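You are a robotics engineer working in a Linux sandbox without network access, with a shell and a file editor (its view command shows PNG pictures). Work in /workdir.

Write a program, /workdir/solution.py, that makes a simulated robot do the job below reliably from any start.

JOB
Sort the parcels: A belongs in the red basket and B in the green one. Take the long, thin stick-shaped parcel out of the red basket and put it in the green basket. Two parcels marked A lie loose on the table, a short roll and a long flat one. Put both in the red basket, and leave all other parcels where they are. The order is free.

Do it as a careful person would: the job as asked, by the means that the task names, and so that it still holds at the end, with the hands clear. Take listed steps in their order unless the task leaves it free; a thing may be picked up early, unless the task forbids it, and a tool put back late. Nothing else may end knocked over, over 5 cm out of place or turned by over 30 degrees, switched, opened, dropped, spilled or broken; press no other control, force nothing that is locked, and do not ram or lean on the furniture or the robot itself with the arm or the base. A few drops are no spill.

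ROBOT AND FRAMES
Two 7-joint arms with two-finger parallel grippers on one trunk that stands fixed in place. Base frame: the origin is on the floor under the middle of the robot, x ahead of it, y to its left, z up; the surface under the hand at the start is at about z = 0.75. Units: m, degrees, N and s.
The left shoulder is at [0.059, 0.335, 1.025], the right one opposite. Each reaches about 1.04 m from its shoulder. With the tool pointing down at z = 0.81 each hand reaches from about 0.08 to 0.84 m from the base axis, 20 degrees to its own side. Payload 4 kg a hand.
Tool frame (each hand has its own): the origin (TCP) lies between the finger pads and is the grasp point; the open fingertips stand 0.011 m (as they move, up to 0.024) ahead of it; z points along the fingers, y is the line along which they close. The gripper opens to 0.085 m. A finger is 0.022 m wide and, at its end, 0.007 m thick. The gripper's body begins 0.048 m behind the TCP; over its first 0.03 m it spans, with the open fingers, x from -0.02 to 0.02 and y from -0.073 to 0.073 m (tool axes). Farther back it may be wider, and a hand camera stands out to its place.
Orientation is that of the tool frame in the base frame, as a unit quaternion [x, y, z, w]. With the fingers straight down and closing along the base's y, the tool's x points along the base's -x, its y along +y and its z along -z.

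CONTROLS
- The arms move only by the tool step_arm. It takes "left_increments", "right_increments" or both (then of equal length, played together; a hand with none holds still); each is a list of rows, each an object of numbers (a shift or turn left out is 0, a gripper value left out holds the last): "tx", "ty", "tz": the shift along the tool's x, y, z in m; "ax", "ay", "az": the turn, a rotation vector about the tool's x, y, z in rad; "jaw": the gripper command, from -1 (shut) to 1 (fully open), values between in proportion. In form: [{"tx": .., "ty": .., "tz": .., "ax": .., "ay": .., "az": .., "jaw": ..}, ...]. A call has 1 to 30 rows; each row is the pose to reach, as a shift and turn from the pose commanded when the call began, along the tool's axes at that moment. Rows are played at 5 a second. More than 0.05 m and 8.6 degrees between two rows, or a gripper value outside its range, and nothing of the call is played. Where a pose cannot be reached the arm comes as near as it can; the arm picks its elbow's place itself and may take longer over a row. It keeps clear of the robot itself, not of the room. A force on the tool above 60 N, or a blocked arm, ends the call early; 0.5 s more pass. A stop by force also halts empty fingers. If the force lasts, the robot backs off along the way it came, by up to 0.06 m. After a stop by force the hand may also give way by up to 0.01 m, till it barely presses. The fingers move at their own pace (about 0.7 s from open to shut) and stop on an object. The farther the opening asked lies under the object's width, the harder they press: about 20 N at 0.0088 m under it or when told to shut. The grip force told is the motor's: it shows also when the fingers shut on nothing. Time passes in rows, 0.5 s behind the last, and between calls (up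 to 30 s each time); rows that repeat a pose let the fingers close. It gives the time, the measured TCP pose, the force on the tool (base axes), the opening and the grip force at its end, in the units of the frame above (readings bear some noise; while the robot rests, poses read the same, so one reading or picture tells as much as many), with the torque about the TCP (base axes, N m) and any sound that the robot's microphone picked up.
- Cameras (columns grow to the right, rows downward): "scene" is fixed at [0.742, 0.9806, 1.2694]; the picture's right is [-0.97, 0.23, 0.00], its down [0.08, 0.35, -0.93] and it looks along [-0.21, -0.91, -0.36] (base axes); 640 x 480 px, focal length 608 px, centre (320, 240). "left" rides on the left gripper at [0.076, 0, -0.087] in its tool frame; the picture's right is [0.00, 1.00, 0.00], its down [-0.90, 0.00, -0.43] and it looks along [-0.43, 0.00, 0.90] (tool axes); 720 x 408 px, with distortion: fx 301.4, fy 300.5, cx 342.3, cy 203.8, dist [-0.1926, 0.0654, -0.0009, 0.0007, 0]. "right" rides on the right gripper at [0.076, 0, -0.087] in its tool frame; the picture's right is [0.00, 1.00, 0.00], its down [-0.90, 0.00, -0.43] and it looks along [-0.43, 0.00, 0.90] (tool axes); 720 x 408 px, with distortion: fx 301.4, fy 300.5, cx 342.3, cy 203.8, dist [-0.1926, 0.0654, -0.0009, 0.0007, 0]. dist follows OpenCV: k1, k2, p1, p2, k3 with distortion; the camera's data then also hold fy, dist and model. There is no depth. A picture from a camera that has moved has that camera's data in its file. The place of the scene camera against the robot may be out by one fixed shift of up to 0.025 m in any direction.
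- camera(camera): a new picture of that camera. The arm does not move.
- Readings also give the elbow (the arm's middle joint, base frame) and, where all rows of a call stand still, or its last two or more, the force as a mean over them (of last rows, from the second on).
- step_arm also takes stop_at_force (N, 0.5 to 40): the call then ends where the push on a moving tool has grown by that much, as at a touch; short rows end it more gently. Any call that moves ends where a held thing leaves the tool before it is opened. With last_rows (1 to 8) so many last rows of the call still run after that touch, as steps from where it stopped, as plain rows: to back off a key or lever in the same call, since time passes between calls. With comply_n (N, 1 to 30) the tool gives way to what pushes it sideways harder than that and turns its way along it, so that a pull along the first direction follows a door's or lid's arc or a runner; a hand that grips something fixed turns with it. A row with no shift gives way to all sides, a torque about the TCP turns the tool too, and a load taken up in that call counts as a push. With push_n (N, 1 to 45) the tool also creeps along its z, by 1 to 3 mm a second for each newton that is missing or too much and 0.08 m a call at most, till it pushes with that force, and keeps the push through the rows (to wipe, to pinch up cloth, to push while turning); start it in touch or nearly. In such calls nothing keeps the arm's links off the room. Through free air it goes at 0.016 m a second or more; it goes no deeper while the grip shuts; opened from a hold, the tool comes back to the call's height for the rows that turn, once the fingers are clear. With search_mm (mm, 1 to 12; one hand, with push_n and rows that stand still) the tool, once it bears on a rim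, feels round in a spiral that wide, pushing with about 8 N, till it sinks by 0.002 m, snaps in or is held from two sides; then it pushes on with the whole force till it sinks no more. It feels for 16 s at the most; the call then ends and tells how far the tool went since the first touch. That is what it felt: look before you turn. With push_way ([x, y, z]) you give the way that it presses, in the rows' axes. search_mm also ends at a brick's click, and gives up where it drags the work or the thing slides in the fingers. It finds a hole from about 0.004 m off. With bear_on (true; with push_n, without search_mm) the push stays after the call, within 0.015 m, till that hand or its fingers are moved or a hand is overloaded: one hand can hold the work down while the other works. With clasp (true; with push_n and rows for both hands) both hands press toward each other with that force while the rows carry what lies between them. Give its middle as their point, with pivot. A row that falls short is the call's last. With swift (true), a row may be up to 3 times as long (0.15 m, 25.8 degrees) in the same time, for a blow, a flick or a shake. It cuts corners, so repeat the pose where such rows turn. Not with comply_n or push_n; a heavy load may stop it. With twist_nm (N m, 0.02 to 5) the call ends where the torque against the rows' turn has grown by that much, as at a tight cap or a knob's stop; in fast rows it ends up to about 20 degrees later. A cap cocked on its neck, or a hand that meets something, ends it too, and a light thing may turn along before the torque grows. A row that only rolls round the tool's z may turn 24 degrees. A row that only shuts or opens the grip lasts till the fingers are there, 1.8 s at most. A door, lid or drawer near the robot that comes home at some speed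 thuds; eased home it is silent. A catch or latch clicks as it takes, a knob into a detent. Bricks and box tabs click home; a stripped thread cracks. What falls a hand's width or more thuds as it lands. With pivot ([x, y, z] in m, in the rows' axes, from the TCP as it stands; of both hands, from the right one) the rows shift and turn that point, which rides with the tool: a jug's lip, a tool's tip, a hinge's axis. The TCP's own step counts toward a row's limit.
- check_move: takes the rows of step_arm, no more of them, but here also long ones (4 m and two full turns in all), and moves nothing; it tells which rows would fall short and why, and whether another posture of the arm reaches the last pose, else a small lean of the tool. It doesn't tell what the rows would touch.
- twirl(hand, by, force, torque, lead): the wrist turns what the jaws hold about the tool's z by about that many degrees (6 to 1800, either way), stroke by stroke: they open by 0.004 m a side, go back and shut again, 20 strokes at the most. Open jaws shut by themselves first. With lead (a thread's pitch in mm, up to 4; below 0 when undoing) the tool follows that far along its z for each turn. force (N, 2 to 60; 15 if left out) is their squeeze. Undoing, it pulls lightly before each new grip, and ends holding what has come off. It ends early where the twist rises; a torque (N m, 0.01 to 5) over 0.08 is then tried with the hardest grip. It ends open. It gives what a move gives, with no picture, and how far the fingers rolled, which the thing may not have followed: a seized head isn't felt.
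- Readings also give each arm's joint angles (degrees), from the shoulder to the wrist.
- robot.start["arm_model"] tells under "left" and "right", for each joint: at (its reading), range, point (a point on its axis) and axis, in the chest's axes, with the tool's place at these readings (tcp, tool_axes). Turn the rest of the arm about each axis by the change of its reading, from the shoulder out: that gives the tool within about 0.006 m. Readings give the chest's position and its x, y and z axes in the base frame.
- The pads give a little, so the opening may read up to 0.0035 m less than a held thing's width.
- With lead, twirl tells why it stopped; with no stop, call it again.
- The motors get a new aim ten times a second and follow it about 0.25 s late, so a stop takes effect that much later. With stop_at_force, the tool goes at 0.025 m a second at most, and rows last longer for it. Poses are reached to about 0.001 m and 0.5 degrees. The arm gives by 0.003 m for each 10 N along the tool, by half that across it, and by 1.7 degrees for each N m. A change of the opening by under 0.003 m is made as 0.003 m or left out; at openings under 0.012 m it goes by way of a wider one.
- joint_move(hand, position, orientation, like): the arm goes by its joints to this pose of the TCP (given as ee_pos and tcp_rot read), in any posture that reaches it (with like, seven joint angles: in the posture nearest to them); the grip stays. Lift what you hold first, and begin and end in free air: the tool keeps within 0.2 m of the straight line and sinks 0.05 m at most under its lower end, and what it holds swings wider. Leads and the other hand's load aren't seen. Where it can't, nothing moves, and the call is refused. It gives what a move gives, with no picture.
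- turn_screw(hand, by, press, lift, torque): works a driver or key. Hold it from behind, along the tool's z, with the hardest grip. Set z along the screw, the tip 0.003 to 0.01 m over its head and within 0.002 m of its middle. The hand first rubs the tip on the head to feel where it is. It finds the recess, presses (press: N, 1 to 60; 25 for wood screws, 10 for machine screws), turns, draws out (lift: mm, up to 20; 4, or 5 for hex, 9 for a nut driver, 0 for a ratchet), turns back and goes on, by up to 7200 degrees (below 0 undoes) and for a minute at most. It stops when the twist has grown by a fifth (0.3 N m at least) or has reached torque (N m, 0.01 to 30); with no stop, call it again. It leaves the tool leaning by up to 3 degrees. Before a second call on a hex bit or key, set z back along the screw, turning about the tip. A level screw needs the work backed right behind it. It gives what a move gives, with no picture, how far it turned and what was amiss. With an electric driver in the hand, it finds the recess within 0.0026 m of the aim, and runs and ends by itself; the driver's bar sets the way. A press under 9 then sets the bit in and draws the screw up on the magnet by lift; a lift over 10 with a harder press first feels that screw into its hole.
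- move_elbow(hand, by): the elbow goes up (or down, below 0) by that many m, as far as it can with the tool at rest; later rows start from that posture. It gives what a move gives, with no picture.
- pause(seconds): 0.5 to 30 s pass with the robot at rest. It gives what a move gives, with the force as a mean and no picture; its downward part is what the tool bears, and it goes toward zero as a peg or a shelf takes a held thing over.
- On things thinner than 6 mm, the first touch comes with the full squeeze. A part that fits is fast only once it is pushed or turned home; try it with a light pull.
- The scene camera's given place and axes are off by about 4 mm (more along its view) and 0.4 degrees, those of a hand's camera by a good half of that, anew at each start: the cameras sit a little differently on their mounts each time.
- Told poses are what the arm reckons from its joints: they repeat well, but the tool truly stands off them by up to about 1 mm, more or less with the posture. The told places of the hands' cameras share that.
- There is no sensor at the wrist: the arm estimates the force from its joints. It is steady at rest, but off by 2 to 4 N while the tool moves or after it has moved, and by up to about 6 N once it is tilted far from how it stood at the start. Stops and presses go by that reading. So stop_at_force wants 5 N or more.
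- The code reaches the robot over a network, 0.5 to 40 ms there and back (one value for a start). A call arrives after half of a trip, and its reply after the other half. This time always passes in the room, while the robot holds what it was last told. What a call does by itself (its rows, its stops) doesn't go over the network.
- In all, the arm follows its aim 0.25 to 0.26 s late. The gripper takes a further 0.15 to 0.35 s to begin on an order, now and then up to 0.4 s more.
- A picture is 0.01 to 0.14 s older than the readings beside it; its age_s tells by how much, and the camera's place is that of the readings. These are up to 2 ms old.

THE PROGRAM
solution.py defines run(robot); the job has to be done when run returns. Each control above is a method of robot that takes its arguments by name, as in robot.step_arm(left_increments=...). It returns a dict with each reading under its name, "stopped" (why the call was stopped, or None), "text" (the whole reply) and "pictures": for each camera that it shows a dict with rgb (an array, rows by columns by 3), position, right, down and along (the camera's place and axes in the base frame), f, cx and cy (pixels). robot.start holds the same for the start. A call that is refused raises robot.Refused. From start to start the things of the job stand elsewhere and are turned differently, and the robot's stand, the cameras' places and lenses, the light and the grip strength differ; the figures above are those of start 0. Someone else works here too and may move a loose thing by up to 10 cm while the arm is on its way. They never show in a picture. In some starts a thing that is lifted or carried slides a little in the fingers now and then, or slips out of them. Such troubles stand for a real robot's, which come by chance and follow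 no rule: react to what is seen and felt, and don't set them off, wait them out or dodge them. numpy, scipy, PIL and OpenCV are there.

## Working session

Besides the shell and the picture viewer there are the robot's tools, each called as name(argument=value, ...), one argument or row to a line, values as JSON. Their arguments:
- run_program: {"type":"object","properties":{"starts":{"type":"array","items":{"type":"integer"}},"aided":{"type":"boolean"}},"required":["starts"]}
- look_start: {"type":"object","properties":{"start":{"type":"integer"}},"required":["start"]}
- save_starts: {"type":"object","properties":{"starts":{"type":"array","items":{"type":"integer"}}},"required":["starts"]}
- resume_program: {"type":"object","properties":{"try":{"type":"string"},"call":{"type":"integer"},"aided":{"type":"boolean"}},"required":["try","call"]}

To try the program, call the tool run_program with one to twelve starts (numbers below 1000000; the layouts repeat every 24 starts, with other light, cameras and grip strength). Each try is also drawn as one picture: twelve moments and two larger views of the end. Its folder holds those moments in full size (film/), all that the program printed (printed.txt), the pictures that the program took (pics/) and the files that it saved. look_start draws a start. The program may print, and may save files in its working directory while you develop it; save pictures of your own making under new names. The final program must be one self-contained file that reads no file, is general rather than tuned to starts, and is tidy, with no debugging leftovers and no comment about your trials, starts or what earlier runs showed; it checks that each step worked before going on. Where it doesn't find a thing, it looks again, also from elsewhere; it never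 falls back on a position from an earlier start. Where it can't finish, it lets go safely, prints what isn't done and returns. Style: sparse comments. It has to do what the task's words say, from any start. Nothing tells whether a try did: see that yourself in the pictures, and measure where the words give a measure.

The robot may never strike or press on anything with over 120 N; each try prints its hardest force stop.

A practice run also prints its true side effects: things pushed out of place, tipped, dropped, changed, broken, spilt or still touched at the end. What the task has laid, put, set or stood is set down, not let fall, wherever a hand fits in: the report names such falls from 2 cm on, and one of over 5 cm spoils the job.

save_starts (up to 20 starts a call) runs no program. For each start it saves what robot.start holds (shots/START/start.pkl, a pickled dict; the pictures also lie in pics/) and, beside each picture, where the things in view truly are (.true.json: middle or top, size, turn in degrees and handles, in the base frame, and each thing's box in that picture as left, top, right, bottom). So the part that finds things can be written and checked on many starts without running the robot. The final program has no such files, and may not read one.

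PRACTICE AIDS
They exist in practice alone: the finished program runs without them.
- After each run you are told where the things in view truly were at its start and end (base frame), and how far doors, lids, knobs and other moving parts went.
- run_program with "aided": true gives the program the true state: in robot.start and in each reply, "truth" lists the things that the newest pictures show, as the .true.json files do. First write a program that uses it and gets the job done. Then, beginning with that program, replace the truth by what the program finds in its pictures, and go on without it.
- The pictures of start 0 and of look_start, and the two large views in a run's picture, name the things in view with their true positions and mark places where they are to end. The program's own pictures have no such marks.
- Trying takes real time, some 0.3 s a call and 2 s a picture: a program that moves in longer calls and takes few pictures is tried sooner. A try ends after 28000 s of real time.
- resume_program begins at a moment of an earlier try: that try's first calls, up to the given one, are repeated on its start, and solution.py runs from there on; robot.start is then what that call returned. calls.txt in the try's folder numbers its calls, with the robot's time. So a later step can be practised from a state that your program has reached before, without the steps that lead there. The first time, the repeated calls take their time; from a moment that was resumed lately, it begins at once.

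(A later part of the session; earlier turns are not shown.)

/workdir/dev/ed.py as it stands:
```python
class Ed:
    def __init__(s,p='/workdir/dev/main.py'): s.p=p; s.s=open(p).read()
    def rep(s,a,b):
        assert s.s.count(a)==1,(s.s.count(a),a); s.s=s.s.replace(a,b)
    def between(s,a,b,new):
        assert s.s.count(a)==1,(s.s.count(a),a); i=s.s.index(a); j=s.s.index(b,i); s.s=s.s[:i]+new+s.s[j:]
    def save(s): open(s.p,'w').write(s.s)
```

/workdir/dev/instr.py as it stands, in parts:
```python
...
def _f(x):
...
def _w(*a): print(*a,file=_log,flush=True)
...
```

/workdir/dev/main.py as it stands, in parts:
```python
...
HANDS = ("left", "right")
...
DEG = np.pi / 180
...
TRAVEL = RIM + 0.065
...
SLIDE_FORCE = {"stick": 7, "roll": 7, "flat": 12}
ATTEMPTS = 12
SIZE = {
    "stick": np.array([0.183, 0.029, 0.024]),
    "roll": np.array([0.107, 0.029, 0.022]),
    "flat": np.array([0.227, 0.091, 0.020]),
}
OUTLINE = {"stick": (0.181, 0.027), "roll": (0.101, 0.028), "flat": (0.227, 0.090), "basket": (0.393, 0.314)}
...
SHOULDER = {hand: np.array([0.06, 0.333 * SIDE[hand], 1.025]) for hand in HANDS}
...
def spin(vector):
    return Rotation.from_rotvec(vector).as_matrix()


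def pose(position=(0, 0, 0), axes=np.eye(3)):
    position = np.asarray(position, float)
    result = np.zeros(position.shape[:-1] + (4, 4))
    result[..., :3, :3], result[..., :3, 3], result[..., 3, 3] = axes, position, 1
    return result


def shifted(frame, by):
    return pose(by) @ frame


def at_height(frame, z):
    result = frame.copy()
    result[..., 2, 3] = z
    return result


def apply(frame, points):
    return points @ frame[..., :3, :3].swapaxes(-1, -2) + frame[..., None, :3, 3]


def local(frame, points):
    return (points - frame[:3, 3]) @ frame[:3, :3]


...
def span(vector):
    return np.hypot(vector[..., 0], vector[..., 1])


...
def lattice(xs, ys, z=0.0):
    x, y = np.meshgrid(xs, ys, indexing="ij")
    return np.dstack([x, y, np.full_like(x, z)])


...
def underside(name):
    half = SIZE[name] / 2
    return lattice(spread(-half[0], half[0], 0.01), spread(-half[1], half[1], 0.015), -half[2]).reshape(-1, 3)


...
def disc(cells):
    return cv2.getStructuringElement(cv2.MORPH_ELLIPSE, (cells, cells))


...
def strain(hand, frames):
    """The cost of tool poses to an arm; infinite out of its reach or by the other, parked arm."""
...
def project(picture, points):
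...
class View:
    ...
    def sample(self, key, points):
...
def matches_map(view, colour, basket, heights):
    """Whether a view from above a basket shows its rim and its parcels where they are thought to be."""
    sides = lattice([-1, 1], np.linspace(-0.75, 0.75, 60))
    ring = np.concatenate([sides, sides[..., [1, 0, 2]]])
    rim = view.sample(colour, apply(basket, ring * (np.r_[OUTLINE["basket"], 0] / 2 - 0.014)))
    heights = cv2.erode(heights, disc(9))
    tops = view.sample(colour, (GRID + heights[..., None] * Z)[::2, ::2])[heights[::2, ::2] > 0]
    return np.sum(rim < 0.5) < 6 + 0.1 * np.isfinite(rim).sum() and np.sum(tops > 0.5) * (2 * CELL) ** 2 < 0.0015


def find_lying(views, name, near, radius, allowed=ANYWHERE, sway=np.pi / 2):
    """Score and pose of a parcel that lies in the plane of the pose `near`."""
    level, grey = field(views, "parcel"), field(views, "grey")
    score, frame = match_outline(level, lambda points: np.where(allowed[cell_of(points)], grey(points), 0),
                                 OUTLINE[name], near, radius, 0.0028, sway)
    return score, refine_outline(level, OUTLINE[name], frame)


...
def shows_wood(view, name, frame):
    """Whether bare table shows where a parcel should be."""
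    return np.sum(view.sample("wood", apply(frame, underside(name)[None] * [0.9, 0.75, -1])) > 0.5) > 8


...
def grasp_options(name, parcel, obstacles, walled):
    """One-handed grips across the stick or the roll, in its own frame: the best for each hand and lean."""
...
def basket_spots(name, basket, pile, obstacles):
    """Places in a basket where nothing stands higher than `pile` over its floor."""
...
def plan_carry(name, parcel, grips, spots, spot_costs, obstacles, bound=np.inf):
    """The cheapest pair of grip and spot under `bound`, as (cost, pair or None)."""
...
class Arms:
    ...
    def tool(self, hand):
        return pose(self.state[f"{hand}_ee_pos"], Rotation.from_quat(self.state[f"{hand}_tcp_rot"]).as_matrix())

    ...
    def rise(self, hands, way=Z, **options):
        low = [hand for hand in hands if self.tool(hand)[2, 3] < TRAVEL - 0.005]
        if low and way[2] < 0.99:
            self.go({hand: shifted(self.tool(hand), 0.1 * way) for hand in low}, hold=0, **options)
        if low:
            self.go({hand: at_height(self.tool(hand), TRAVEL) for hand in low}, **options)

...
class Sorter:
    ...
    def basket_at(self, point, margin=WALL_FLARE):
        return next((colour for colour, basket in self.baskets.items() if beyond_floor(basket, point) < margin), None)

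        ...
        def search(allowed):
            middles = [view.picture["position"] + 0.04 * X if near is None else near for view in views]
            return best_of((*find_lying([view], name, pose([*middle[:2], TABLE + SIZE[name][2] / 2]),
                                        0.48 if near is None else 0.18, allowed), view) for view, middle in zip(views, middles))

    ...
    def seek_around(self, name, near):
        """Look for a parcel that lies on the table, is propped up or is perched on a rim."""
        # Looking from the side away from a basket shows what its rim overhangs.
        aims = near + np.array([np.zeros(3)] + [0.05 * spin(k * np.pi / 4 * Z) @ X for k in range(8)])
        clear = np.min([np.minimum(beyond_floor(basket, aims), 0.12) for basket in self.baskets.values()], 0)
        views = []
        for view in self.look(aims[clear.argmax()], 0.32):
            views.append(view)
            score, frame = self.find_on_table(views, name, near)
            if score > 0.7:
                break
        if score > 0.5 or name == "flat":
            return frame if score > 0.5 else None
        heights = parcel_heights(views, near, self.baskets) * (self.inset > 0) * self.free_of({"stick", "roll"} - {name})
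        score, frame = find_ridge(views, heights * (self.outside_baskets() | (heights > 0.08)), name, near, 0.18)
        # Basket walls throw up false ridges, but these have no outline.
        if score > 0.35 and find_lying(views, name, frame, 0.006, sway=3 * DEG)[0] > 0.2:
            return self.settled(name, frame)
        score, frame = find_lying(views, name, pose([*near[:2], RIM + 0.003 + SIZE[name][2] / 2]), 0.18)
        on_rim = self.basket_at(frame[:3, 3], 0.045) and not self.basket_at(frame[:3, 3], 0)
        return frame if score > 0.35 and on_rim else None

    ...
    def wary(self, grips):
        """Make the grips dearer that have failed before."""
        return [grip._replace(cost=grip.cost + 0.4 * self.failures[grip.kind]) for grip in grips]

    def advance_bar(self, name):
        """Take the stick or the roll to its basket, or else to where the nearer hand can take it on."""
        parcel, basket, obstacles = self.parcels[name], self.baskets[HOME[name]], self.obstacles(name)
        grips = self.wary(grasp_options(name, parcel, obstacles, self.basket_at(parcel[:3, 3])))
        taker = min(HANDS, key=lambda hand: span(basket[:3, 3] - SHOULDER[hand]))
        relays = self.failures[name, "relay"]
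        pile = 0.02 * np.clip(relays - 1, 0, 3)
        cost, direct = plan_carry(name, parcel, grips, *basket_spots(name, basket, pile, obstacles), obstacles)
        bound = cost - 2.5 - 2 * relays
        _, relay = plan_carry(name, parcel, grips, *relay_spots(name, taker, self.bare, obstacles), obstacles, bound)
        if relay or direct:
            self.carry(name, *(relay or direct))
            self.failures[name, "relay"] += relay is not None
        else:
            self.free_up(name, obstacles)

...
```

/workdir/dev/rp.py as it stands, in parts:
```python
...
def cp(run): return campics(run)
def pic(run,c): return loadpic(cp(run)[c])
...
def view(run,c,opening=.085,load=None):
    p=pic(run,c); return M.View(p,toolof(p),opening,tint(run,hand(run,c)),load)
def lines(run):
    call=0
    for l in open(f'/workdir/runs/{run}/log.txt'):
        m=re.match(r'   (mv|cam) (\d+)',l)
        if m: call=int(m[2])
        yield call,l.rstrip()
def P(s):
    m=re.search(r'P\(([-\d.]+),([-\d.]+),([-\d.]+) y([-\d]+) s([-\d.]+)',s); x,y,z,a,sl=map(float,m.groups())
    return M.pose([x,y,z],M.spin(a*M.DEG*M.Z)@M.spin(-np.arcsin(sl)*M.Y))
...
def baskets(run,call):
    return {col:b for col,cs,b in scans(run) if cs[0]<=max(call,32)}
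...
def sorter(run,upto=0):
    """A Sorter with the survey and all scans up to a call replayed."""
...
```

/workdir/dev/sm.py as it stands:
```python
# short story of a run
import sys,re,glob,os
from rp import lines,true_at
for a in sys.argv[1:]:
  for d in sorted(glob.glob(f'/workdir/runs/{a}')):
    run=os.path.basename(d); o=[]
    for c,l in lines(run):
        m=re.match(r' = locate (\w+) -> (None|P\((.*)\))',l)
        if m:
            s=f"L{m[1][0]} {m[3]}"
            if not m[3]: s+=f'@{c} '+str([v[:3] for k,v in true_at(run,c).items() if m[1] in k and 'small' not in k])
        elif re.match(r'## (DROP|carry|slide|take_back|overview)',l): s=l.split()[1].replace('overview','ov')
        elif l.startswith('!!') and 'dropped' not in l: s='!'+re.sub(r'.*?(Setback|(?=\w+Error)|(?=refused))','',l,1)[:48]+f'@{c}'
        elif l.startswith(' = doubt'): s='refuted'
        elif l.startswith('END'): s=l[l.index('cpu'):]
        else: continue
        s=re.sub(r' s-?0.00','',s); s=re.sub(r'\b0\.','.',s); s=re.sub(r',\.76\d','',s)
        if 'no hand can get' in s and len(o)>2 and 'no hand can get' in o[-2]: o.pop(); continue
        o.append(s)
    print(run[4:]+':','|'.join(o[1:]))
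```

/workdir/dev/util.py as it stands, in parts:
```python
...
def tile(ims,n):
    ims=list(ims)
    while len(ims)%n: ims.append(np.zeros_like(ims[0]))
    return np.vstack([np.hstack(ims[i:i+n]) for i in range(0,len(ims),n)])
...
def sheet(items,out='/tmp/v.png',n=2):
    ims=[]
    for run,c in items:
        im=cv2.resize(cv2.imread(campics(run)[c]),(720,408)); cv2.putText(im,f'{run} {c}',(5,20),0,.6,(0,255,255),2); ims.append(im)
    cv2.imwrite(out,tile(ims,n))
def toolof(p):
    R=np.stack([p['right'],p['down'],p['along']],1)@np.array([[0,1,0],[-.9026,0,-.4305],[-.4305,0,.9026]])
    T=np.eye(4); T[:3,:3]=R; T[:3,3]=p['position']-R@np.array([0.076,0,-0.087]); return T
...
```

run_program(
  starts=[57,58,59,60,61,62,63,64,65,66],
)

```text
start 57: the program ran to its end; ended at 260 s after 141 calls; force stops 0; side effects: none; picture: runs/023_start57/film.png
truly, at the start (base frame, m): thin stick parcel middle [0.694, 0.084, 0.766], turned -20.0 degrees; green basket top [0.671, -0.537, 0.754], turned -92.0 degrees; long flat parcel middle [0.434, -0.14, 0.76], turned 101.0 degrees; red basket top [0.713, 0.145, 0.754], turned -91.0 degrees; short roll parcel middle [0.463, -0.506, 0.761], turned 95.0 degrees; square parcel middle [0.648, 0.026, 0.77], turned -96.0 degrees; red basket middle [0.713, 0.145, 0.81], turned -91.0 degrees; tiny parcel middle [0.734, 0.019, 0.761], turned -2.0 degrees; small flat parcel middle [0.63, 0.213, 0.761], turned -109.0 degrees; parcel 4253 8915 middle [0.618, -0.44, 0.771], turned -95.0 degrees; big parcel middle [0.774, 0.197, 0.786], turned -92.0 degrees; green basket middle [0.671, -0.537, 0.81], turned -92.0 degrees
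truly, at the end (base frame, m): thin stick parcel middle [0.665, -0.555, 0.766], turned -21.0 degrees; green basket top [0.671, -0.537, 0.754], turned -92.0 degrees; long flat parcel middle [0.649, 0.152, 0.787], turned 86.0 degrees; red basket top [0.713, 0.145, 0.754], turned -91.0 degrees; short roll parcel middle [0.684, 0.101, 0.765], turned 138.0 degrees; parcel 4253 8915 middle [0.618, -0.44, 0.771], turned -95.0 degrees; green basket middle [0.671, -0.537, 0.81], turned -92.0 degrees; parcel 2041 4531 middle [0.733, -0.445, 0.775], turned -88.0 degrees
All three parcels are in their baskets.

start 58: the program ran to its end; ended at 277 s after 151 calls; force stops 0; side effects: none; picture: runs/023_start58/film.png
truly, at the start (base frame, m): thin stick parcel middle [0.694, 0.184, 0.766], turned -20.0 degrees; green basket top [0.81, -0.153, 0.754], turned 91.0 degrees; long flat parcel middle [0.382, 0.582, 0.76], turned 138.0 degrees; red basket top [0.713, 0.245, 0.754], turned -91.0 degrees; short roll parcel middle [0.446, 0.03, 0.761], turned -36.0 degrees; square parcel middle [0.648, 0.126, 0.77], turned -96.0 degrees
truly, at the end (base frame, m): thin stick parcel middle [0.779, -0.093, 0.766], turned -130.0 degrees; green basket top [0.81, -0.153, 0.754], turned 91.0 degrees; long flat parcel middle [0.658, 0.253, 0.786], turned 93.0 degrees; red basket top [0.713, 0.245, 0.754], turned -91.0 degrees; small flat parcel middle [0.63, 0.313, 0.761], turned -109.0 degrees
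truly, parts that move: right drawer of the table slides from 0 (shut) to 310 (open) mm: 0 at the start, 0 to 0 on the way, 0 at the end; left drawer of the table slides from 0 (shut) to 310 (open) mm: 0 at the start, 0 to 0 on the way, 0 at the end
All three parcels are in their baskets.

start 59: the program ran to its end; ended at 319 s after 174 calls; force stops 0; side effects: none; picture: runs/023_start59/film.png
truly, at the start (base frame, m): thin stick parcel middle [0.694, 0.184, 0.766], turned -20.0 degrees; green basket top [0.703, -0.402, 0.754], turned 76.0 degrees; long flat parcel middle [0.406, 0.199, 0.76], turned 150.0 degrees; red basket top [0.713, 0.246, 0.754], turned -91.0 degrees; short roll parcel middle [0.323, -0.164, 0.761], turned 60.0 degrees
truly, at the end (base frame, m): thin stick parcel middle [0.703, -0.337, 0.766], turned -150.0 degrees; green basket top [0.703, -0.402, 0.754], turned 76.0 degrees; long flat parcel middle [0.653, 0.247, 0.787], turned 93.0 degrees; red basket top [0.713, 0.245, 0.754], turned -91.0 degrees; short roll parcel middle [0.656, 0.211, 0.765], turned 160.0 degrees; parcel 2041 4531 middle [0.624, -0.481, 0.775], turned 81.0 degrees; green basket middle [0.703, -0.402, 0.81], turned 76.0 degrees; small flat parcel middle [0.63, 0.313, 0.761], turned -109.0 degrees; parcel 4253 8915 middle [0.736, -0.508, 0.771], turned 74.0 degrees
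All three parcels are in their baskets.

start 60: the program ran to its end; ended at 320 s after 175 calls; force stops 0; side effects: none; picture: runs/023_start60/film.png
truly, at the start (base frame, m): thin stick parcel middle [0.794, 0.084, 0.766], turned -20.0 degrees; green basket top [0.769, -0.386, 0.754], turned 0.0 degrees; long flat parcel middle [0.499, 0.286, 0.76], turned 31.0 degrees; red basket top [0.813, 0.145, 0.754], turned -91.0 degrees; short roll parcel middle [0.528, 0.02, 0.761], turned 55.0 degrees; parcel 2041 4531 middle [0.674, -0.328, 0.775], turned 4.0 degrees
truly, at the end (base frame, m): thin stick parcel middle [0.816, -0.429, 0.766], turned -30.0 degrees; long flat parcel middle [0.752, 0.151, 0.786], turned 90.0 degrees; red basket top [0.813, 0.145, 0.754], turned -91.0 degrees; short roll parcel middle [0.772, 0.101, 0.765], turned -30.0 degrees; parcel 4253 8915 middle [0.674, -0.443, 0.771], turned -3.0 degrees; parcel 2041 4531 middle [0.674, -0.328, 0.775], turned 4.0 degrees
truly, parts that move: right drawer of the table slides from 0 (shut) to 310 (open) mm: 0 at the start, 0 to 0 on the way, 0 at the end; left drawer of the table slides from 0 (shut) to 310 (open) mm: 0 at the start, 0 to 0 on the way, 0 at the end
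All three parcels are in their baskets.

start 61: the program ran to its end; ended at 283 s after 152 calls; force stops 0; side effects: none; picture: runs/023_start61/film.png
truly, at the start (base frame, m): thin stick parcel middle [0.744, 0.184, 0.766], turned -20.0 degrees; green basket top [0.771, -0.43, 0.754], turned -86.0 degrees; long flat parcel middle [0.503, 0.32, 0.76], turned -75.0 degrees; red basket top [0.763, 0.245, 0.754], turned -91.0 degrees; short roll parcel middle [0.423, -0.15, 0.761], turned 33.0 degrees
truly, at the end (base frame, m): thin stick parcel middle [0.763, -0.438, 0.766], turned -170.0 degrees; long flat parcel middle [0.703, 0.246, 0.787], turned -87.0 degrees; red basket top [0.763, 0.245, 0.754], turned -91.0 degrees; parcel 4253 8915 middle [0.707, -0.34, 0.771], turned -89.0 degrees; small flat parcel middle [0.68, 0.313, 0.761], turned -109.0 degrees
All three parcels are in their baskets.

start 62: the program ran to its end; ended at 338 s after 190 calls; force stops 0; side effects: none; picture: runs/023_start62/film.png
truly, at the start (base frame, m): thin stick parcel middle [0.744, 0.134, 0.766], turned -20.0 degrees; green basket top [0.838, -0.375, 0.754], turned 174.0 degrees; long flat parcel middle [0.491, 0.121, 0.76], turned 119.0 degrees; red basket top [0.763, 0.195, 0.754], turned -91.0 degrees; short roll parcel middle [0.444, -0.449, 0.761], turned 171.0 degrees
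truly, at the end (base frame, m): thin stick parcel middle [0.789, -0.335, 0.766], turned -40.0 degrees; green basket top [0.838, -0.375, 0.754], turned 174.0 degrees; long flat parcel middle [0.7, 0.206, 0.786], turned 87.0 degrees; red basket top [0.763, 0.195, 0.754], turned -91.0 degrees; short roll parcel middle [0.73, 0.151, 0.765], turned 150.0 degrees
truly, parts that move: right drawer of the table slides from 0 (shut) to 310 (open) mm: 0 at the start, 0 to 0 on the way, 0 at the end; left drawer of the table slides from 0 (shut) to 310 (open) mm: 0 at the start, 0 to 0 on the way, 0 at the end
All three parcels are in their baskets.

start 63: the program ran to its end; ended at 331 s after 178 calls; force stops 0; side effects: none; picture: runs/023_start63/film.png
truly, at the start (base frame, m): thin stick parcel middle [0.694, 0.184, 0.766], turned -20.0 degrees; green basket top [0.78, -0.265, 0.754], turned 117.0 degrees; long flat parcel middle [0.401, 0.515, 0.76], turned 20.0 degrees; red basket top [0.713, 0.245, 0.754], turned -91.0 degrees; short roll parcel middle [0.476, 0.237, 0.761], turned 80.0 degrees; square parcel middle [0.648, 0.126, 0.77], turned -96.0 degrees
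truly, at the end (base frame, m): thin stick parcel middle [0.725, -0.233, 0.766], turned -100.0 degrees; long flat parcel middle [0.65, 0.246, 0.787], turned 87.0 degrees; red basket top [0.713, 0.245, 0.754], turned -91.0 degrees; short roll parcel middle [0.673, 0.202, 0.765], turned -30.0 degrees; small flat parcel middle [0.63, 0.313, 0.761], turned -109.0 degrees
All three parcels are in their baskets.

start 64: the program ran to its end; ended at 412 s after 226 calls; force stops 0; side effects: none; picture: runs/023_start64/film.png
truly, at the start (base frame, m): thin stick parcel middle [0.694, 0.134, 0.766], turned -20.0 degrees; green basket top [0.851, -0.258, 0.754], turned -78.0 degrees; long flat parcel middle [0.41, 0.322, 0.76], turned -71.0 degrees; red basket top [0.713, 0.195, 0.754], turned -91.0 degrees; short roll parcel middle [0.543, -0.009, 0.761], turned -143.0 degrees
truly, at the end (base frame, m): thin stick parcel middle [0.848, -0.272, 0.766], turned -170.0 degrees; long flat parcel middle [0.65, 0.206, 0.786], turned -91.0 degrees; red basket top [0.713, 0.195, 0.754], turned -91.0 degrees; short roll parcel middle [0.657, 0.158, 0.765], turned 150.0 degrees; small flat parcel middle [0.63, 0.263, 0.761], turned -109.0 degrees
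truly, parts that move: right drawer of the table slides from 0 (shut) to 310 (open) mm: 0 at the start, 0 to 0 on the way, 0 at the end; left drawer of the table slides from 0 (shut) to 310 (open) mm: 0 at the start, 0 to 0 on the way, 0 at the end
All three parcels are in their baskets.

start 65: the program ran to its end; ended at 386 s after 213 calls; force stops 0; side effects: none; picture: runs/023_start65/film.png
truly, at the start (base frame, m): thin stick parcel middle [0.744, 0.184, 0.766], turned -20.0 degrees; green basket top [0.842, -0.213, 0.754], turned -43.0 degrees; long flat parcel middle [0.508, 0.257, 0.76], turned -84.0 degrees; red basket top [0.763, 0.245, 0.754], turned -91.0 degrees; short roll parcel middle [0.457, 0.022, 0.761], turned -67.0 degrees; small flat parcel middle [0.68, 0.313, 0.761], turned -109.0 degrees; red basket middle [0.763, 0.245, 0.81], turned -91.0 degrees; square parcel middle [0.698, 0.126, 0.77], turned -96.0 degrees; left drawer of the table middle [0.548, 0.36, 0.655], slid to 0.0 (shut 0.0, open 0.31); parcel 4253 8915 middle [0.734, -0.19, 0.771], turned -46.0 degrees
truly, at the end (base frame, m): thin stick parcel middle [0.862, -0.24, 0.769], turned -160.0 degrees; green basket top [0.842, -0.213, 0.754], turned -43.0 degrees; long flat parcel middle [0.698, 0.247, 0.787], turned -93.0 degrees; red basket top [0.763, 0.245, 0.754], turned -91.0 degrees; short roll parcel middle [0.721, 0.201, 0.765], turned -30.0 degrees; small flat parcel middle [0.68, 0.313, 0.761], turned -109.0 degrees
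truly, parts that move: left drawer of the table slides from 0 (shut) to 310 (open) mm: 0 at the start, 0 to 0 on the way, 0 at the end; right drawer of the table slides from 0 (shut) to 310 (open) mm: 0 at the start, 0 to 0 on the way, 0 at the end
All three parcels are in their baskets.

start 66: the program ran to its end; ended at 363 s after 189 calls; force stops 0; side effects: none; picture: runs/023_start66/film.png
truly, at the start (base frame, m): thin stick parcel middle [0.744, 0.084, 0.766], turned -20.0 degrees; green basket top [0.851, -0.465, 0.754], turned 133.0 degrees; long flat parcel middle [0.445, -0.091, 0.76], turned 46.0 degrees; red basket top [0.763, 0.145, 0.754], turned -91.0 degrees; short roll parcel middle [0.468, -0.377, 0.761], turned -21.0 degrees; square parcel middle [0.698, 0.026, 0.77], turned -96.0 degrees; small flat parcel middle [0.68, 0.213, 0.761], turned -109.0 degrees; red basket middle [0.763, 0.145, 0.81], turned -91.0 degrees
truly, at the end (base frame, m): thin stick parcel middle [0.791, -0.413, 0.766], turned -140.0 degrees; green basket top [0.851, -0.465, 0.754], turned 133.0 degrees; long flat parcel middle [0.706, 0.149, 0.786], turned 93.0 degrees; red basket top [0.763, 0.145, 0.754], turned -91.0 degrees; short roll parcel middle [0.714, 0.099, 0.765], turned -30.0 degrees
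All three parcels are in their baskets.
```

```bash
cd /workdir/dev; python3 -W ignore sm.py '023*' | cut -c1-700
```

```text
start57: Ls .695,.082 y-19|carry|Ls .664,-.553 y-21|Lr .463,-.504 y-84|carry|Lr .685,.100 y-41|Lf .432,-.139 y-79|slide|Lf .472,.230 y84|carry_flat|Lf .650,.148,.787 y85|cpu 32 MB 257
start58: Ls .698,.183 y-19|carry|Ls .458,.180 y-59|carry|Ls .781,-.091 y50|Lr .450,.028 y-37|carry|Lr .662,.213 y-20|Lf .385,.586 y-42|slide|Lf .457,.229 y-85|carry_flat|Lf .662,.251,.787 y-88|cpu 33 MB 257
start59: Ls .697,.182 y-19|carry|Ls .484,-.059 y-90|carry|!('the fingers did not get hold of it') call 53@53|Ls .416,-.044 y-90|carry|Ls .702,-.335 y30|Lr .321,-.164 y60|carry|Lr .658,.210 y-20|Lf .409,.198 y-30|slide|Lf .460,.228 y-89|carry_flat|Lf .656,.242,.787 y-88|cpu 36 MB 268
start60: Ls .796,.081 y-19|carry|Ls .534,-.130 y-30|carry|Ls .816,-.431 y-29|Lr .530,.017 y55|carry|Lr .774,.099 y-30|Lf .503,.285 y31|slide|Lf .577,.225 y85|carry_flat|!('it has moved') call 130@130|Lf .576,.226 y85|carry_flat|refuted|Lf .754,.146,.787 y-91|cpu 40 MB 270
start61: Ls .744,.181 y-20|carry|Ls .517,.043 y-75|carry|Ls .763,-.442 y10|Lr .425,-.154 y33|carry|Lr .707,.209 y-31|Lf .503,.319 y-75|slide|Lf .516,.223 y-91|carry_flat|Lf .703,.240,.787 y-88|cpu 35 MB 261
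start62: Ls .744,.132 y-19|carry|Ls .514,-.088 y-29|carry|Ls .789,-.332 y-40|Lr .445,-.447 y-9|carry|Lr .485,-.146 y-15|carry|Lr .730,.150 y-30|Lf .491,.120 y-61|slide|Lf .516,.193 y-92|carry_flat|Lf .700,.202,.787 y85|cpu 36 MB 258
start63: Ls .696,.182 y-19|carry|Ls .473,.030 y-74|carry|!('the fingers did not get hold of it') call 56@56|Ls .431,-.024 y-74|carry|Ls .726,-.235 y80|Lr .478,.236 y80|carry|Lr .674,.201 y-29|Lf .404,.515 y21|slide|Lf .459,.228 y86|carry_flat|Lf .651,.243,.787 y86|cpu 36 MB 262
start64: Ls .694,.131 y-20|carry|!('stopped in row 5 (right hand): the held thing @38|Ls .695,.133 y-24|carry|Ls .396,.042 y-75|carry|!('stopped in row 5 (right hand): the held thing @85|Ls .407,-.005 y-76|carry|Ls .850,-.273 y10|Lr .546,-.009 y36|carry|Lr .453,.013 y14|carry|Lr .657,.157 y-30|Lf .411,.320 y-71|slide|Lf .458,.229 y-91|carry_flat|Lf .650,.200,.787 y-91|cpu 44 MB 261
start65: Ls .742,.182 y-19|carry|Ls .532,-.137 y75|carry|!('the green basket or something in it has moved'@56|take_back|!('it slipped from the fingers') call 61@61|Ls .524,-.169 y76|carry|!('the green basket or something in it has moved'@85|take_back|Ls .515,-.196 y-84|carry|!('stopped in row 5 (right hand): the held thing @106|Ls .543,-.207 y-83|carry|Ls .865,-.239 y20|Lr .455,.023 y-66|carry|Lr .718,.200 y-30|Lf .506,.256 y-83|carry_flat|Lf .694,.242,.787 y85|cpu 45 MB 268
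start66: Ls .746,.080 y-19|carry|Ls .502,.146 y-59|carry|!('stopped in row 26 (right hand): the held thing@55|Ls .792,-.411 y40|Lr .468,-.375 y-21|carry|!('the fingers did not get hold of it') call 88@88|Lr .446,-.471 y-23|carry|Lr .472,.087 y30|carry|Lr .716,.096 y-29|Lf .444,-.090 y46|slide|Lf .501,.199 y-91|carry_flat|Lf .708,.143,.787 y-88|cpu 39 MB 258
```

```bash
cd /workdir/dev; grep -n -B8 'doubt' ../runs/023_start60/log.txt | sed 's/ j\[[^]]*\]//g; s/{left:T[^}]*}//' | cut -c1-200 | head -24; grep -B3 'confirm_basket' ../runs/023_start65/log.txt | sed 's/ j\[[^]]*\]//g' | cut -c1-200 | head -14; grep '## carry ' ../runs/023_start65/log.txt; python3 - <<'E'
from rp import *
a=[c for c in cp('023_start60') if c<=130][-1]; b=[c for c in cp('023_start65') if c<=56][-1];b2=[c for c in cp('023_start65') if c<=85][-1]
sheet([('023_start60',a),('023_start60',a-3),('023_start65',b),('023_start65',b2)])
E
```

```text
203-   cam 126 left [0.5744, 0.2852, 0.9749]
204-   cam 127 right [0.6052, 0.1104, 0.9894]
205- = find_lying  -> [0.980,P(0.572,0.226,0.760 y85 s0.00)] 0.0s
206- = confirm flat [left,right] -> P(0.572,0.226,0.760 y85 s0.00) 0.1s
207-   mv 128 236.7  {step:0.005,stop_at_force:7} -> T(0.584,0.362,0.811 y-95 l4) F[-1.8, -0.7, -0.4] w0.0371 g0.2 T(0.559,0.139,0.812 y-2 l24) F[0.1, 0.8, 0.0] w0.0851 g0.0 
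208-   mv 129 238.8  {step:0.005,stop_at_force:7} -> T(0.582,0.362,0.777 y-95 l4) F[-1.8, 0.8, -0.6] w0.0371 g0.1 T(0.558,0.139,0.777 y-2 l24) F[-0.5, 2.3, -0.3] w0.0851 g0.1 
209-   cam 130 right [0.6014, 0.112, 0.8784]
210- = shows_wood  -> True 0.0s
211:!! doubt flat Setback('it has moved') call 130
--
238-   cam 149 left [0.5727, 0.2873, 0.974]
239-   cam 150 right [0.6033, 0.1109, 0.9892]
240- = find_lying  -> [0.990,P(0.572,0.226,0.760 y85 s0.00)] 0.0s
241- = confirm flat [left,right] -> P(0.572,0.226,0.760 y85 s0.00) 0.1s
242-   mv 151 275.0  {step:0.005,stop_at_force:7} -> T(0.583,0.361,0.811 y-95 l4) F[0.1, 1.5, 0.7] w0.0371 g0.1 T(0.557,0.139,0.812 y-2 l23) F[-0.2, 2.4, 0.0] w0.0851 g0.0 
243-   mv 152 277.1  {step:0.005,stop_at_force:7} -> T(0.582,0.363,0.777 y-95 l4) F[-0.4, 0.2, 0.1] w0.0371 g0.1 T(0.558,0.140,0.777 y-3 l24) F[0.6, 2.5, 0.3] w0.0851 g0.0 
244-   cam 153 right [0.6022, 0.1114, 0.8787]
245- = shows_wood  -> True 0.0s
246: = doubt flat -> None 0.0s
   mv 54 110.5 {right:T(0.517,-0.191,0.935 y75 l28)} None {step:0.015} -> T(0.516,-0.191,0.935 y75 l28) F[1.1, -0.7, -1.5] w0.0292 g31.1 
   mv 55 114.2 {right:T(0.845,-0.235,0.935 y30 l28)} None {step:0.025,turn:6,hold:2} -> T(0.844,-0.234,0.935 y30 l28) F[-0.4, 0.3, -1.9] w0.0292 g32.0 
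   cam 56 right [0.8668, -0.2224, 1.0462]
!! confirm_basket green right stick P(0.852,-0.229,0.917 y30 s0.00) Setback('the green basket or something in it has moved') call 56
--
   mv 83 162.1 {right:T(0.509,-0.222,0.935 y76 l28)} None {step:0.015} -> T(0.508,-0.222,0.935 y76 l28) F[1.4, -0.8, -2.0] w0.0292 g31.9 
   mv 84 165.8 {right:T(0.845,-0.235,0.935 y30 l28)} None {step:0.025,turn:6,hold:2} -> T(0.846,-0.235,0.935 y30 l28) F[-0.4, -0.6, -1.1] w0.0292 g32.4 
   cam 85 right [0.8684, -0.2236, 1.0466]
!! confirm_basket green right stick P(0.854,-0.230,0.918 y30 s0.00) Setback('the green basket or something in it has moved') call 85
--
   mv 128 239.6 {right:T(0.546,-0.266,0.935 y96 l20)} None {step:0.015} -> T(0.546,-0.266,0.936 y96 l20) F[-0.4, -0.8, -1.0] w0.0239 g32.0 
   mv 129 243.9 {right:T(0.839,-0.247,0.935 y20 l20)} None {step:0.025,turn:6,hold:2} -> T(0.839,-0.246,0.935 y20 l20) F[0.9, 0.3, -0.9] w0.0239 g31.9 
   cam 130 right [0.8774, -0.2336, 1.041]
 = confirm_basket green right stick P(0.854,-0.241,0.918 y-160 s-0.00) -> None 0.1s
## carry stick Grip(4.40 left T(0.026,-0.005,0.020 y-1 l17) w0.042 ('stick', 'left', 0, 11)) P(0.530,-0.133,0.762 y-105 s0.00) call 30
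## carry stick Grip(0.54 right T(-0.009,0.000,0.018 y0 l28) w0.066 ('stick', 'right', 0, 28)) P(0.853,-0.230,0.766 y30 s0.00) call 46
## carry stick Grip(0.96 right T(-0.009,0.000,0.018 y0 l28) w0.066 ('stick', 'right', 0, 28)) P(0.853,-0.230,0.766 y30 s0.00) call 75
## carry stick Grip(0.97 right T(0.009,-0.000,0.018 y180 l28) w0.066 ('stick', 'right', 180, 28)) P(0.853,-0.230,0.766 y-150 s0.00) call 99
## carry stick Grip(0.64 right T(0.016,-0.000,0.017 y180 l20) w0.056 ('stick', 'right', 180, 20)) P(0.854,-0.242,0.766 y-160 s0.00) call 120
## carry roll Grip(0.09 left T(-0.003,0.000,0.017 y0 l11) w0.066 ('roll', 'left', 0, 11)) P(0.720,0.202,0.765 y-30 s0.00) call 158
```

View /tmp/v.png

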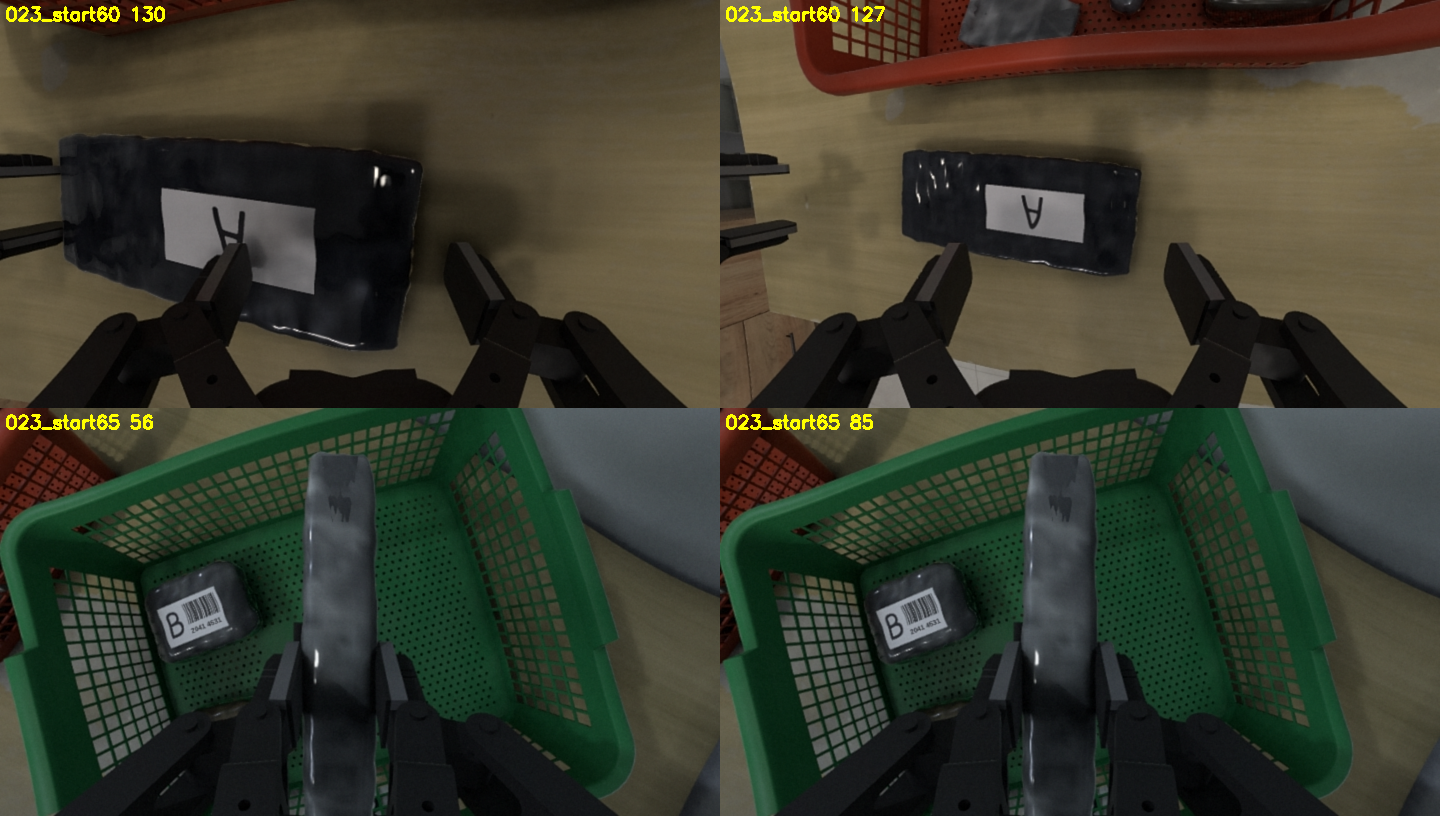

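```bash
cd /workdir/dev; cat > t16.py <<'E'
from rp import *
import itertools
run='023_start60'; v=view(run,130); fr=M.pose([.572,.226,.76],M.spin(85*M.DEG*M.Z)); pts=M.apply(fr,M.underside('flat')[None]*[.9,.75,-1]); w=v.sample('wood',pts)[0]; print(v.tint,(w>.5).sum())
im=cv2.imread(cp(run)[130])
for p,k in zip(M.project(v.picture,pts)[0],w): cv2.circle(im,tuple(int(x) for x in p),2,(0,0,255) if k>.5 else (255,255,0),-1)
run='023_start65'; S=sorter(run,56); fr=M.pose([.852,-.229,.917],M.spin(30*M.DEG*M.Z))
corners=np.array(list(itertools.product((-1,1),repeat=3)))*(M.SIZE['stick']/2+(.015,.003,.006))
v=view(run,56,.029,M.local(toolof(pic(run,56)),M.apply(fr,corners))); b=S.baskets['green']; h=S.contents['green'][1]
sides=M.lattice([-1,1],np.linspace(-.75,.75,60)); ring=M.apply(b,np.concatenate([sides,sides[...,[1,0,2]]])*(np.r_[M.OUTLINE['basket'],0]/2-.014))
he=cv2.erode(h,M.disc(9)); tops=(M.GRID+he[...,None]*M.Z)[::2,::2][he[::2,::2]>0][None]
im2=cv2.imread(cp(run)[56])
for pts in (ring,tops):
    w=v.sample('green',pts).ravel(); print((w<.5).sum(),(w>.5).sum(),v.tint)
    for p,k in zip(M.project(v.picture,pts).reshape(-1,2),w): cv2.circle(im2,tuple(int(x) for x in p),1,(0,0,255) if k>.5 else (255,255,0) if k<=.5 else (0,0,0),-1)
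cv2.imwrite('/tmp/v.png',tile([im,im2],2))
E
python3 t16.py
```

```text
[0.09971428 0.27800226] 13
30 109 [0.02962542 0.21294713]
269 0 [0.02962542 0.21294713]
```

View /tmp/v.png

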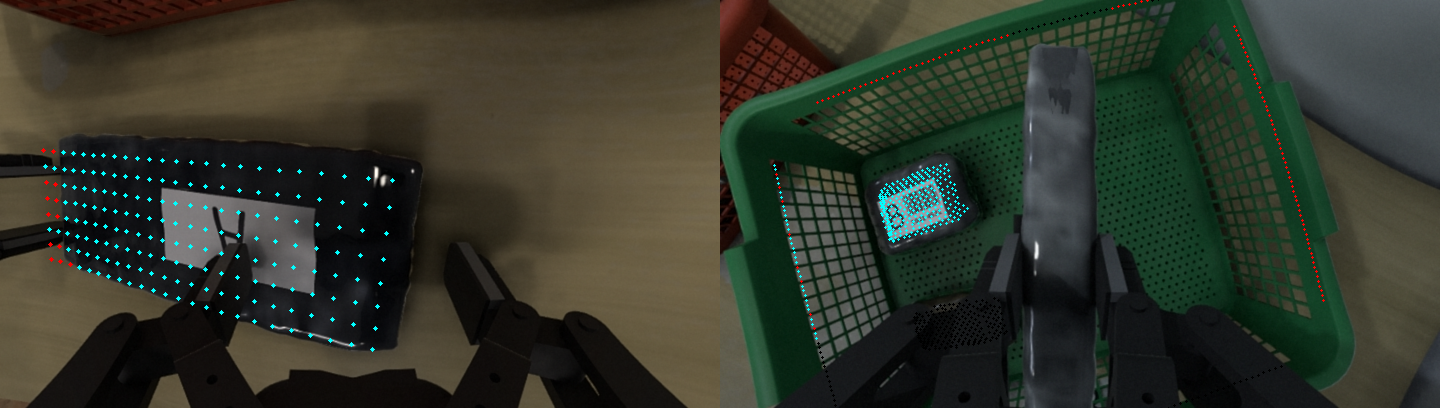

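```bash
cd /workdir/dev; python3 - <<'E'
from ed import *
e=Ed()
e.rep('''    rim = view.sample(colour, apply(basket, ring * (np.r_[OUTLINE["basket"], 0] / 2 - 0.014)))
''','''    rim = np.max([view.sample(colour, apply(basket, ring * (np.r_[OUTLINE["basket"], 0] / 2 - inset)))
                  for inset in (0.004, 0.014)], 0)
''')
e.rep('[0.9, 0.75, -1])) > 0.5) > 8','[0.88, 0.75, 0])) > 0.5) > 8')
e.save()
E
cat > t17.py <<'E'
from rp import *
import itertools,os
def rimstat(v,col,b):
    sides=M.lattice([-1,1],np.linspace(-.75,.75,60)); ring=np.concatenate([sides,sides[...,[1,0,2]]])
    rim=np.max([v.sample(col,M.apply(b,ring*(np.r_[M.OUTLINE['basket'],0]/2-i))) for i in (.004,.014)],0)
    return np.sum(rim<.5)/(6+.1*np.isfinite(rim).sum())
def wood(v,f): return int(np.sum(v.sample('wood',M.apply(f,M.underside('flat')[None]*[.88,.75,0]))>.5))
dirs=[M.spin(k*np.pi/4*M.Z)@M.X*.045 for k in range(8)]
R=[];W=[]
for d in sorted(glob.glob('/workdir/runs/01[346]_start*')+glob.glob('/workdir/runs/02[3-9]_start*')):
    run=os.path.basename(d); op=.085; fl=None
    for c,l in lines(run):
        if l.startswith('   cam'): cam=c
        m=re.findall(r' w(0\.\d+) g',l)
        if m: op=min(float(m[-1]),.085)
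        if l.startswith(' = confirm flat'): fl=P(l)
        if l.startswith(' = shows_wood'):
            v=view(run,cam,op); W.append((wood(v,fl),np.mean([wood(v,M.shifted(fl,s))>8 for s in dirs]),run,cam))
        m=re.search(r'confirm_basket (\w+) \w+ (\w+) ',l)
        if m:
            corners=np.array(list(itertools.product((-1,1),repeat=3)))*(M.SIZE[m[2]]/2+(.015,.003,.006))
            v=view(run,cam,op,M.local(toolof(pic(run,cam)),M.apply(P(l),corners))); b=baskets(run,cam)[m[1]]
            R.append((round(float(rimstat(v,m[1],b)),2),np.mean([rimstat(v,m[1],M.shifted(b,s))>1 for s in dirs]),run,cam))
for A in (R,W): print(len(A),[(a[0],a[2],a[3]) for a in sorted(A)[::-1][:6]],'sens',np.mean([a[1] for a in A]))
E
python3 t17.py
```

```text
111 [(0.08, '023_start60', 159), (0.0, '014_start52', 40), (0.0, '023_start57', 79), (0.0, '016_start14', 358), (0.0, '016_start14', 129), (0.0, '013_start45', 57)] sens 0.6036036036036037
39 [(0, '023_start66', 167), (0, '023_start66', 153), (0, '023_start65', 191), (0, '023_start64', 204), (0, '023_start64', 189), (0, '023_start63', 156)] sens 0.8974358974358975
```

```bash
cd /workdir/dev; python3 - <<'E'
from ed import *
e=Ed()
e.rep('np.sum(rim < 0.5) < 6 + 0.1 * np.isfinite(rim).sum() and','np.sum(rim < 0.5) < 10 and')
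e.save()
E
cat t11.py | head -30; for d in ../runs/01[34]_start* ../runs/023*; do s=${d##*start}; echo $((s%24)) $s $(grep -m1 '## carry stick' $d/log.txt | sed 's/.*Grip(//; s/T(.*stick//; s/call.*//'); done | sort -n | cut -c1-100
```

```text
from rp import *
import sys,time
def G(g,par): 
    t=par@g.frame; l,y=M.lean_and_yaw(t[:3,:3]); return f'G({g.cost:.1f} {g.hand} {np.round(g.frame[:3,3],3)} yaw{y/M.DEG:.0f} z{np.round(t[:3,2],2)} way{np.round(g.way,1)} w{g.opening})'
def stub(S):
    S.slide=lambda n,g,st:print('  slide',n,G(g,S.parcels[n]),*map(F,st))
    S.carry=lambda n,g,sp:print('  carry',n,G(g,S.parcels[n]),F(sp))
    S.carry_flat=lambda g,b:print('  clasp',F(b))
if __name__=='__main__':
  for run,c,n in (('014_start56',72,'stick'),('011_start8',92,'stick'),('011_start16',64,'stick'),('012_start8',67,'roll'),('011_start7',240,'roll'),('011_start4',82,'stick'),('011_start13',197,'stick')):
    S=sorter(run,c); S.parcels[n]=P([l for k,l in lines(run) if k<=c and l.startswith(' = locate '+n)][-1]); stub(S)
    print(run,F(S.parcels[n])); t=time.time()
    try: S.advance_bar(n)
    except M.Setback as e: print('  ',e)
    print(f'  {time.time()-t:.1f}s')
0 48 4.65 left ', 'left', 180, 11)) P(0.515,0.163,0.762 y105 s0.00)
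1 49 4.30 left ', 'left', 180, 20)) P(0.530,0.000,0.762 y165 s0.00)
2 50 3.83 left ', 'left', 180, 11)) P(0.380,-0.119,0.762 y90 s0.00)
3 51 2.71 left ', 'left', 180, 20)) P(0.500,0.133,0.762 y120 s0.00)
4 52 5.06 right ', 'right', 180, 35)) P(0.659,-0.360,0.766 y130 s0.00)
5 53 5.31 left ', 'left', 180, 11)) P(0.485,0.148,0.762 y120 s0.00)
6 54 2.71 left ', 'left', 180, 20)) P(0.545,0.000,0.762 y135 s0.00)
7 55 3.92 left ', 'left', 180, 11)) P(0.485,0.133,0.762 y135 s0.00)
8 56 5.41 right ', 'right', 180, 35)) P(0.813,-0.527,0.766 y130 s0.00)
9 57 5.33 right ', 'right', 0, 11)) P(0.661,-0.554,0.766 y-20 s0.00)
10 58 4.65 left ', 'left', 0, 11)) P(0.455,0.178,0.762 y-60 s0.00)
11 59 4.57 left ', 'left', 0, 11)) P(0.485,-0.059,0.762 y-90 s0.00)
12 60 5.06 left ', 'left', 0, 11)) P(0.530,-0.133,0.762 y-30 s0.00)
13 37 3.59 left ', 'left', 180, 20)) P(0.530,0.030,0.762 y90 s0.00)
13 61 4.53 left ', 'left', 0, 0)) P(0.515,0.044,0.762 y-75 s0.00)
14 38 3.94 left ', 'left', 180, 11)) P(0.485,-0.074,0.762 y150 s0.00)
14 62 4.65 left ', 'left', 0, 11)) P(0.485,-0.074,0.762 y-30 s0.00)
15 39 3.78 left ', 'left', 180, 11)) P(0.485,0.015,0.762 y90 s0.00)
15 63 4.65 left ', 'left', 0, 11)) P(0.470,0.030,0.762 y-75 s0.00)
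16 40 5.28 right ', 'right', 180, 35)) P(0.869,-0.303,0.766 y160 s0.00)
16 64 6.52 right ', 'right', 0, 20)) P(0.834,-0.324,0.766 y-40 s0.00)
17 41 4.26 left ', 'left', 180, 11)) P(0.560,-0.044,0.762 y90 s0.00)
17 65 4.40 left ', 'left', 0, 11)) P(0.530,-0.133,0.762 y-105 s0.00)
18 42 5.30 right ', 'right', 180, 35)) P(0.808,-0.406,0.766 y-170 s0.00)
18 66 4.65 left ', 'left', 0, 11)) P(0.500,0.148,0.762 y-60 s0.00)
19 43 4.27 right ', 'right', 180, 35)) P(0.889,-0.316,0.766 y160 s0.00)
20 44 4.95 right ', 'right', 180, 28)) P(0.842,-0.270,0.766 y160 s0.00)
21 45 3.73 left ', 'left', 180, 11)) P(0.455,-0.044,0.762 y90 s0.00)
22 46 3.59 left ', 'left', 180, 20)) P(0.530,0.133,0.762 y90 s0.00)
23 47 5.20 right ', 'right', 180, 35)) P(0.758,-0.336,0.766 y140 s0.00)
```

```bash
cd /workdir/dev; python3 - <<'E'
from ed import *
e=Ed()
e.rep('ATTEMPTS = 12','ATTEMPTS = 15')
e.between('        grips = self.wary(grasp_options(','        _, relay = plan_carry(','''        walled, relays = self.basket_at(parcel[:3, 3]), self.failures[name, "relay"]
        grips = self.wary(grasp_options(name, parcel, obstacles, walled))
        taker = min(HANDS, key=lambda hand: span(basket[:3, 3] - SHOULDER[hand]))
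        pile = 0.02 * np.clip(relays - 1, 0, 3)
        cost, direct = plan_carry(name, parcel, grips, *basket_spots(name, basket, pile, obstacles), obstacles)
        # Out of a crowded basket the easiest grip counts; on the table a further stop has to pay off.
        bound = cost - (0 if walled else 2.5) - 2 * relays
''')
e.rep('''        if score > 0.35 and find_lying(views, name, frame, 0.006, sway=3 * DEG)[0] > 0.2:
''','''        by_wall = self.basket_at(frame[:3, 3], 0.09)
        if score > 0.35 and (not by_wall or find_lying(views, name, frame, 0.006, sway=3 * DEG)[0] > 0.2):
''')
e.save()
E
cat > dropf.py <<'E'

_mv=Arms.move; _carry=Sorter.carry; _D={'stick':1,'roll':1}
def _c(self,name,*a):
    _D['s']=self; _D['name']=name
    _D.setdefault('rng',np.random.default_rng(int(self.arms.robot.start['pictures']['left']['rgb'].astype(int).sum())))
    return _carry(self,name,*a)
def _m(self,goals,jaws=None,**k):
    name=_D.get('name')
    if k.get('turn')==6 and k.get('hold')==2 and _D[name]>0:
        (hand,goal),=goals.items(); p=apply(_D['s'].parcels['flat'],_D['rng'].uniform(-1,1,(1,3))*[.08,.025,0])[0]
        g=pose([*p[:2],TRAVEL],goal[:3,:3])
        if np.isfinite(strain(hand,g)):
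            _D[name]-=1
            if not _mv(self,{hand:g},None,**k):
                g={hand:at_height(g,.835)}; _mv(self,g,None,step=.005,stop_at_force=7); g={hand:self.tool(hand)}
                _w('## DROP',name,_f(g)); _mv(self,g,{hand:.045},hold=4); self.rise([hand]); _mv(self,{hand:self.tool(hand)},{hand:0},hold=4)
            return 'dropped'
    return _mv(self,goals,jaws,**k)
Arms.move=_m; Sorter.carry=_c
E
cat main.py instr.py dropf.py > ../solution.py
```

```text
(no output)
```

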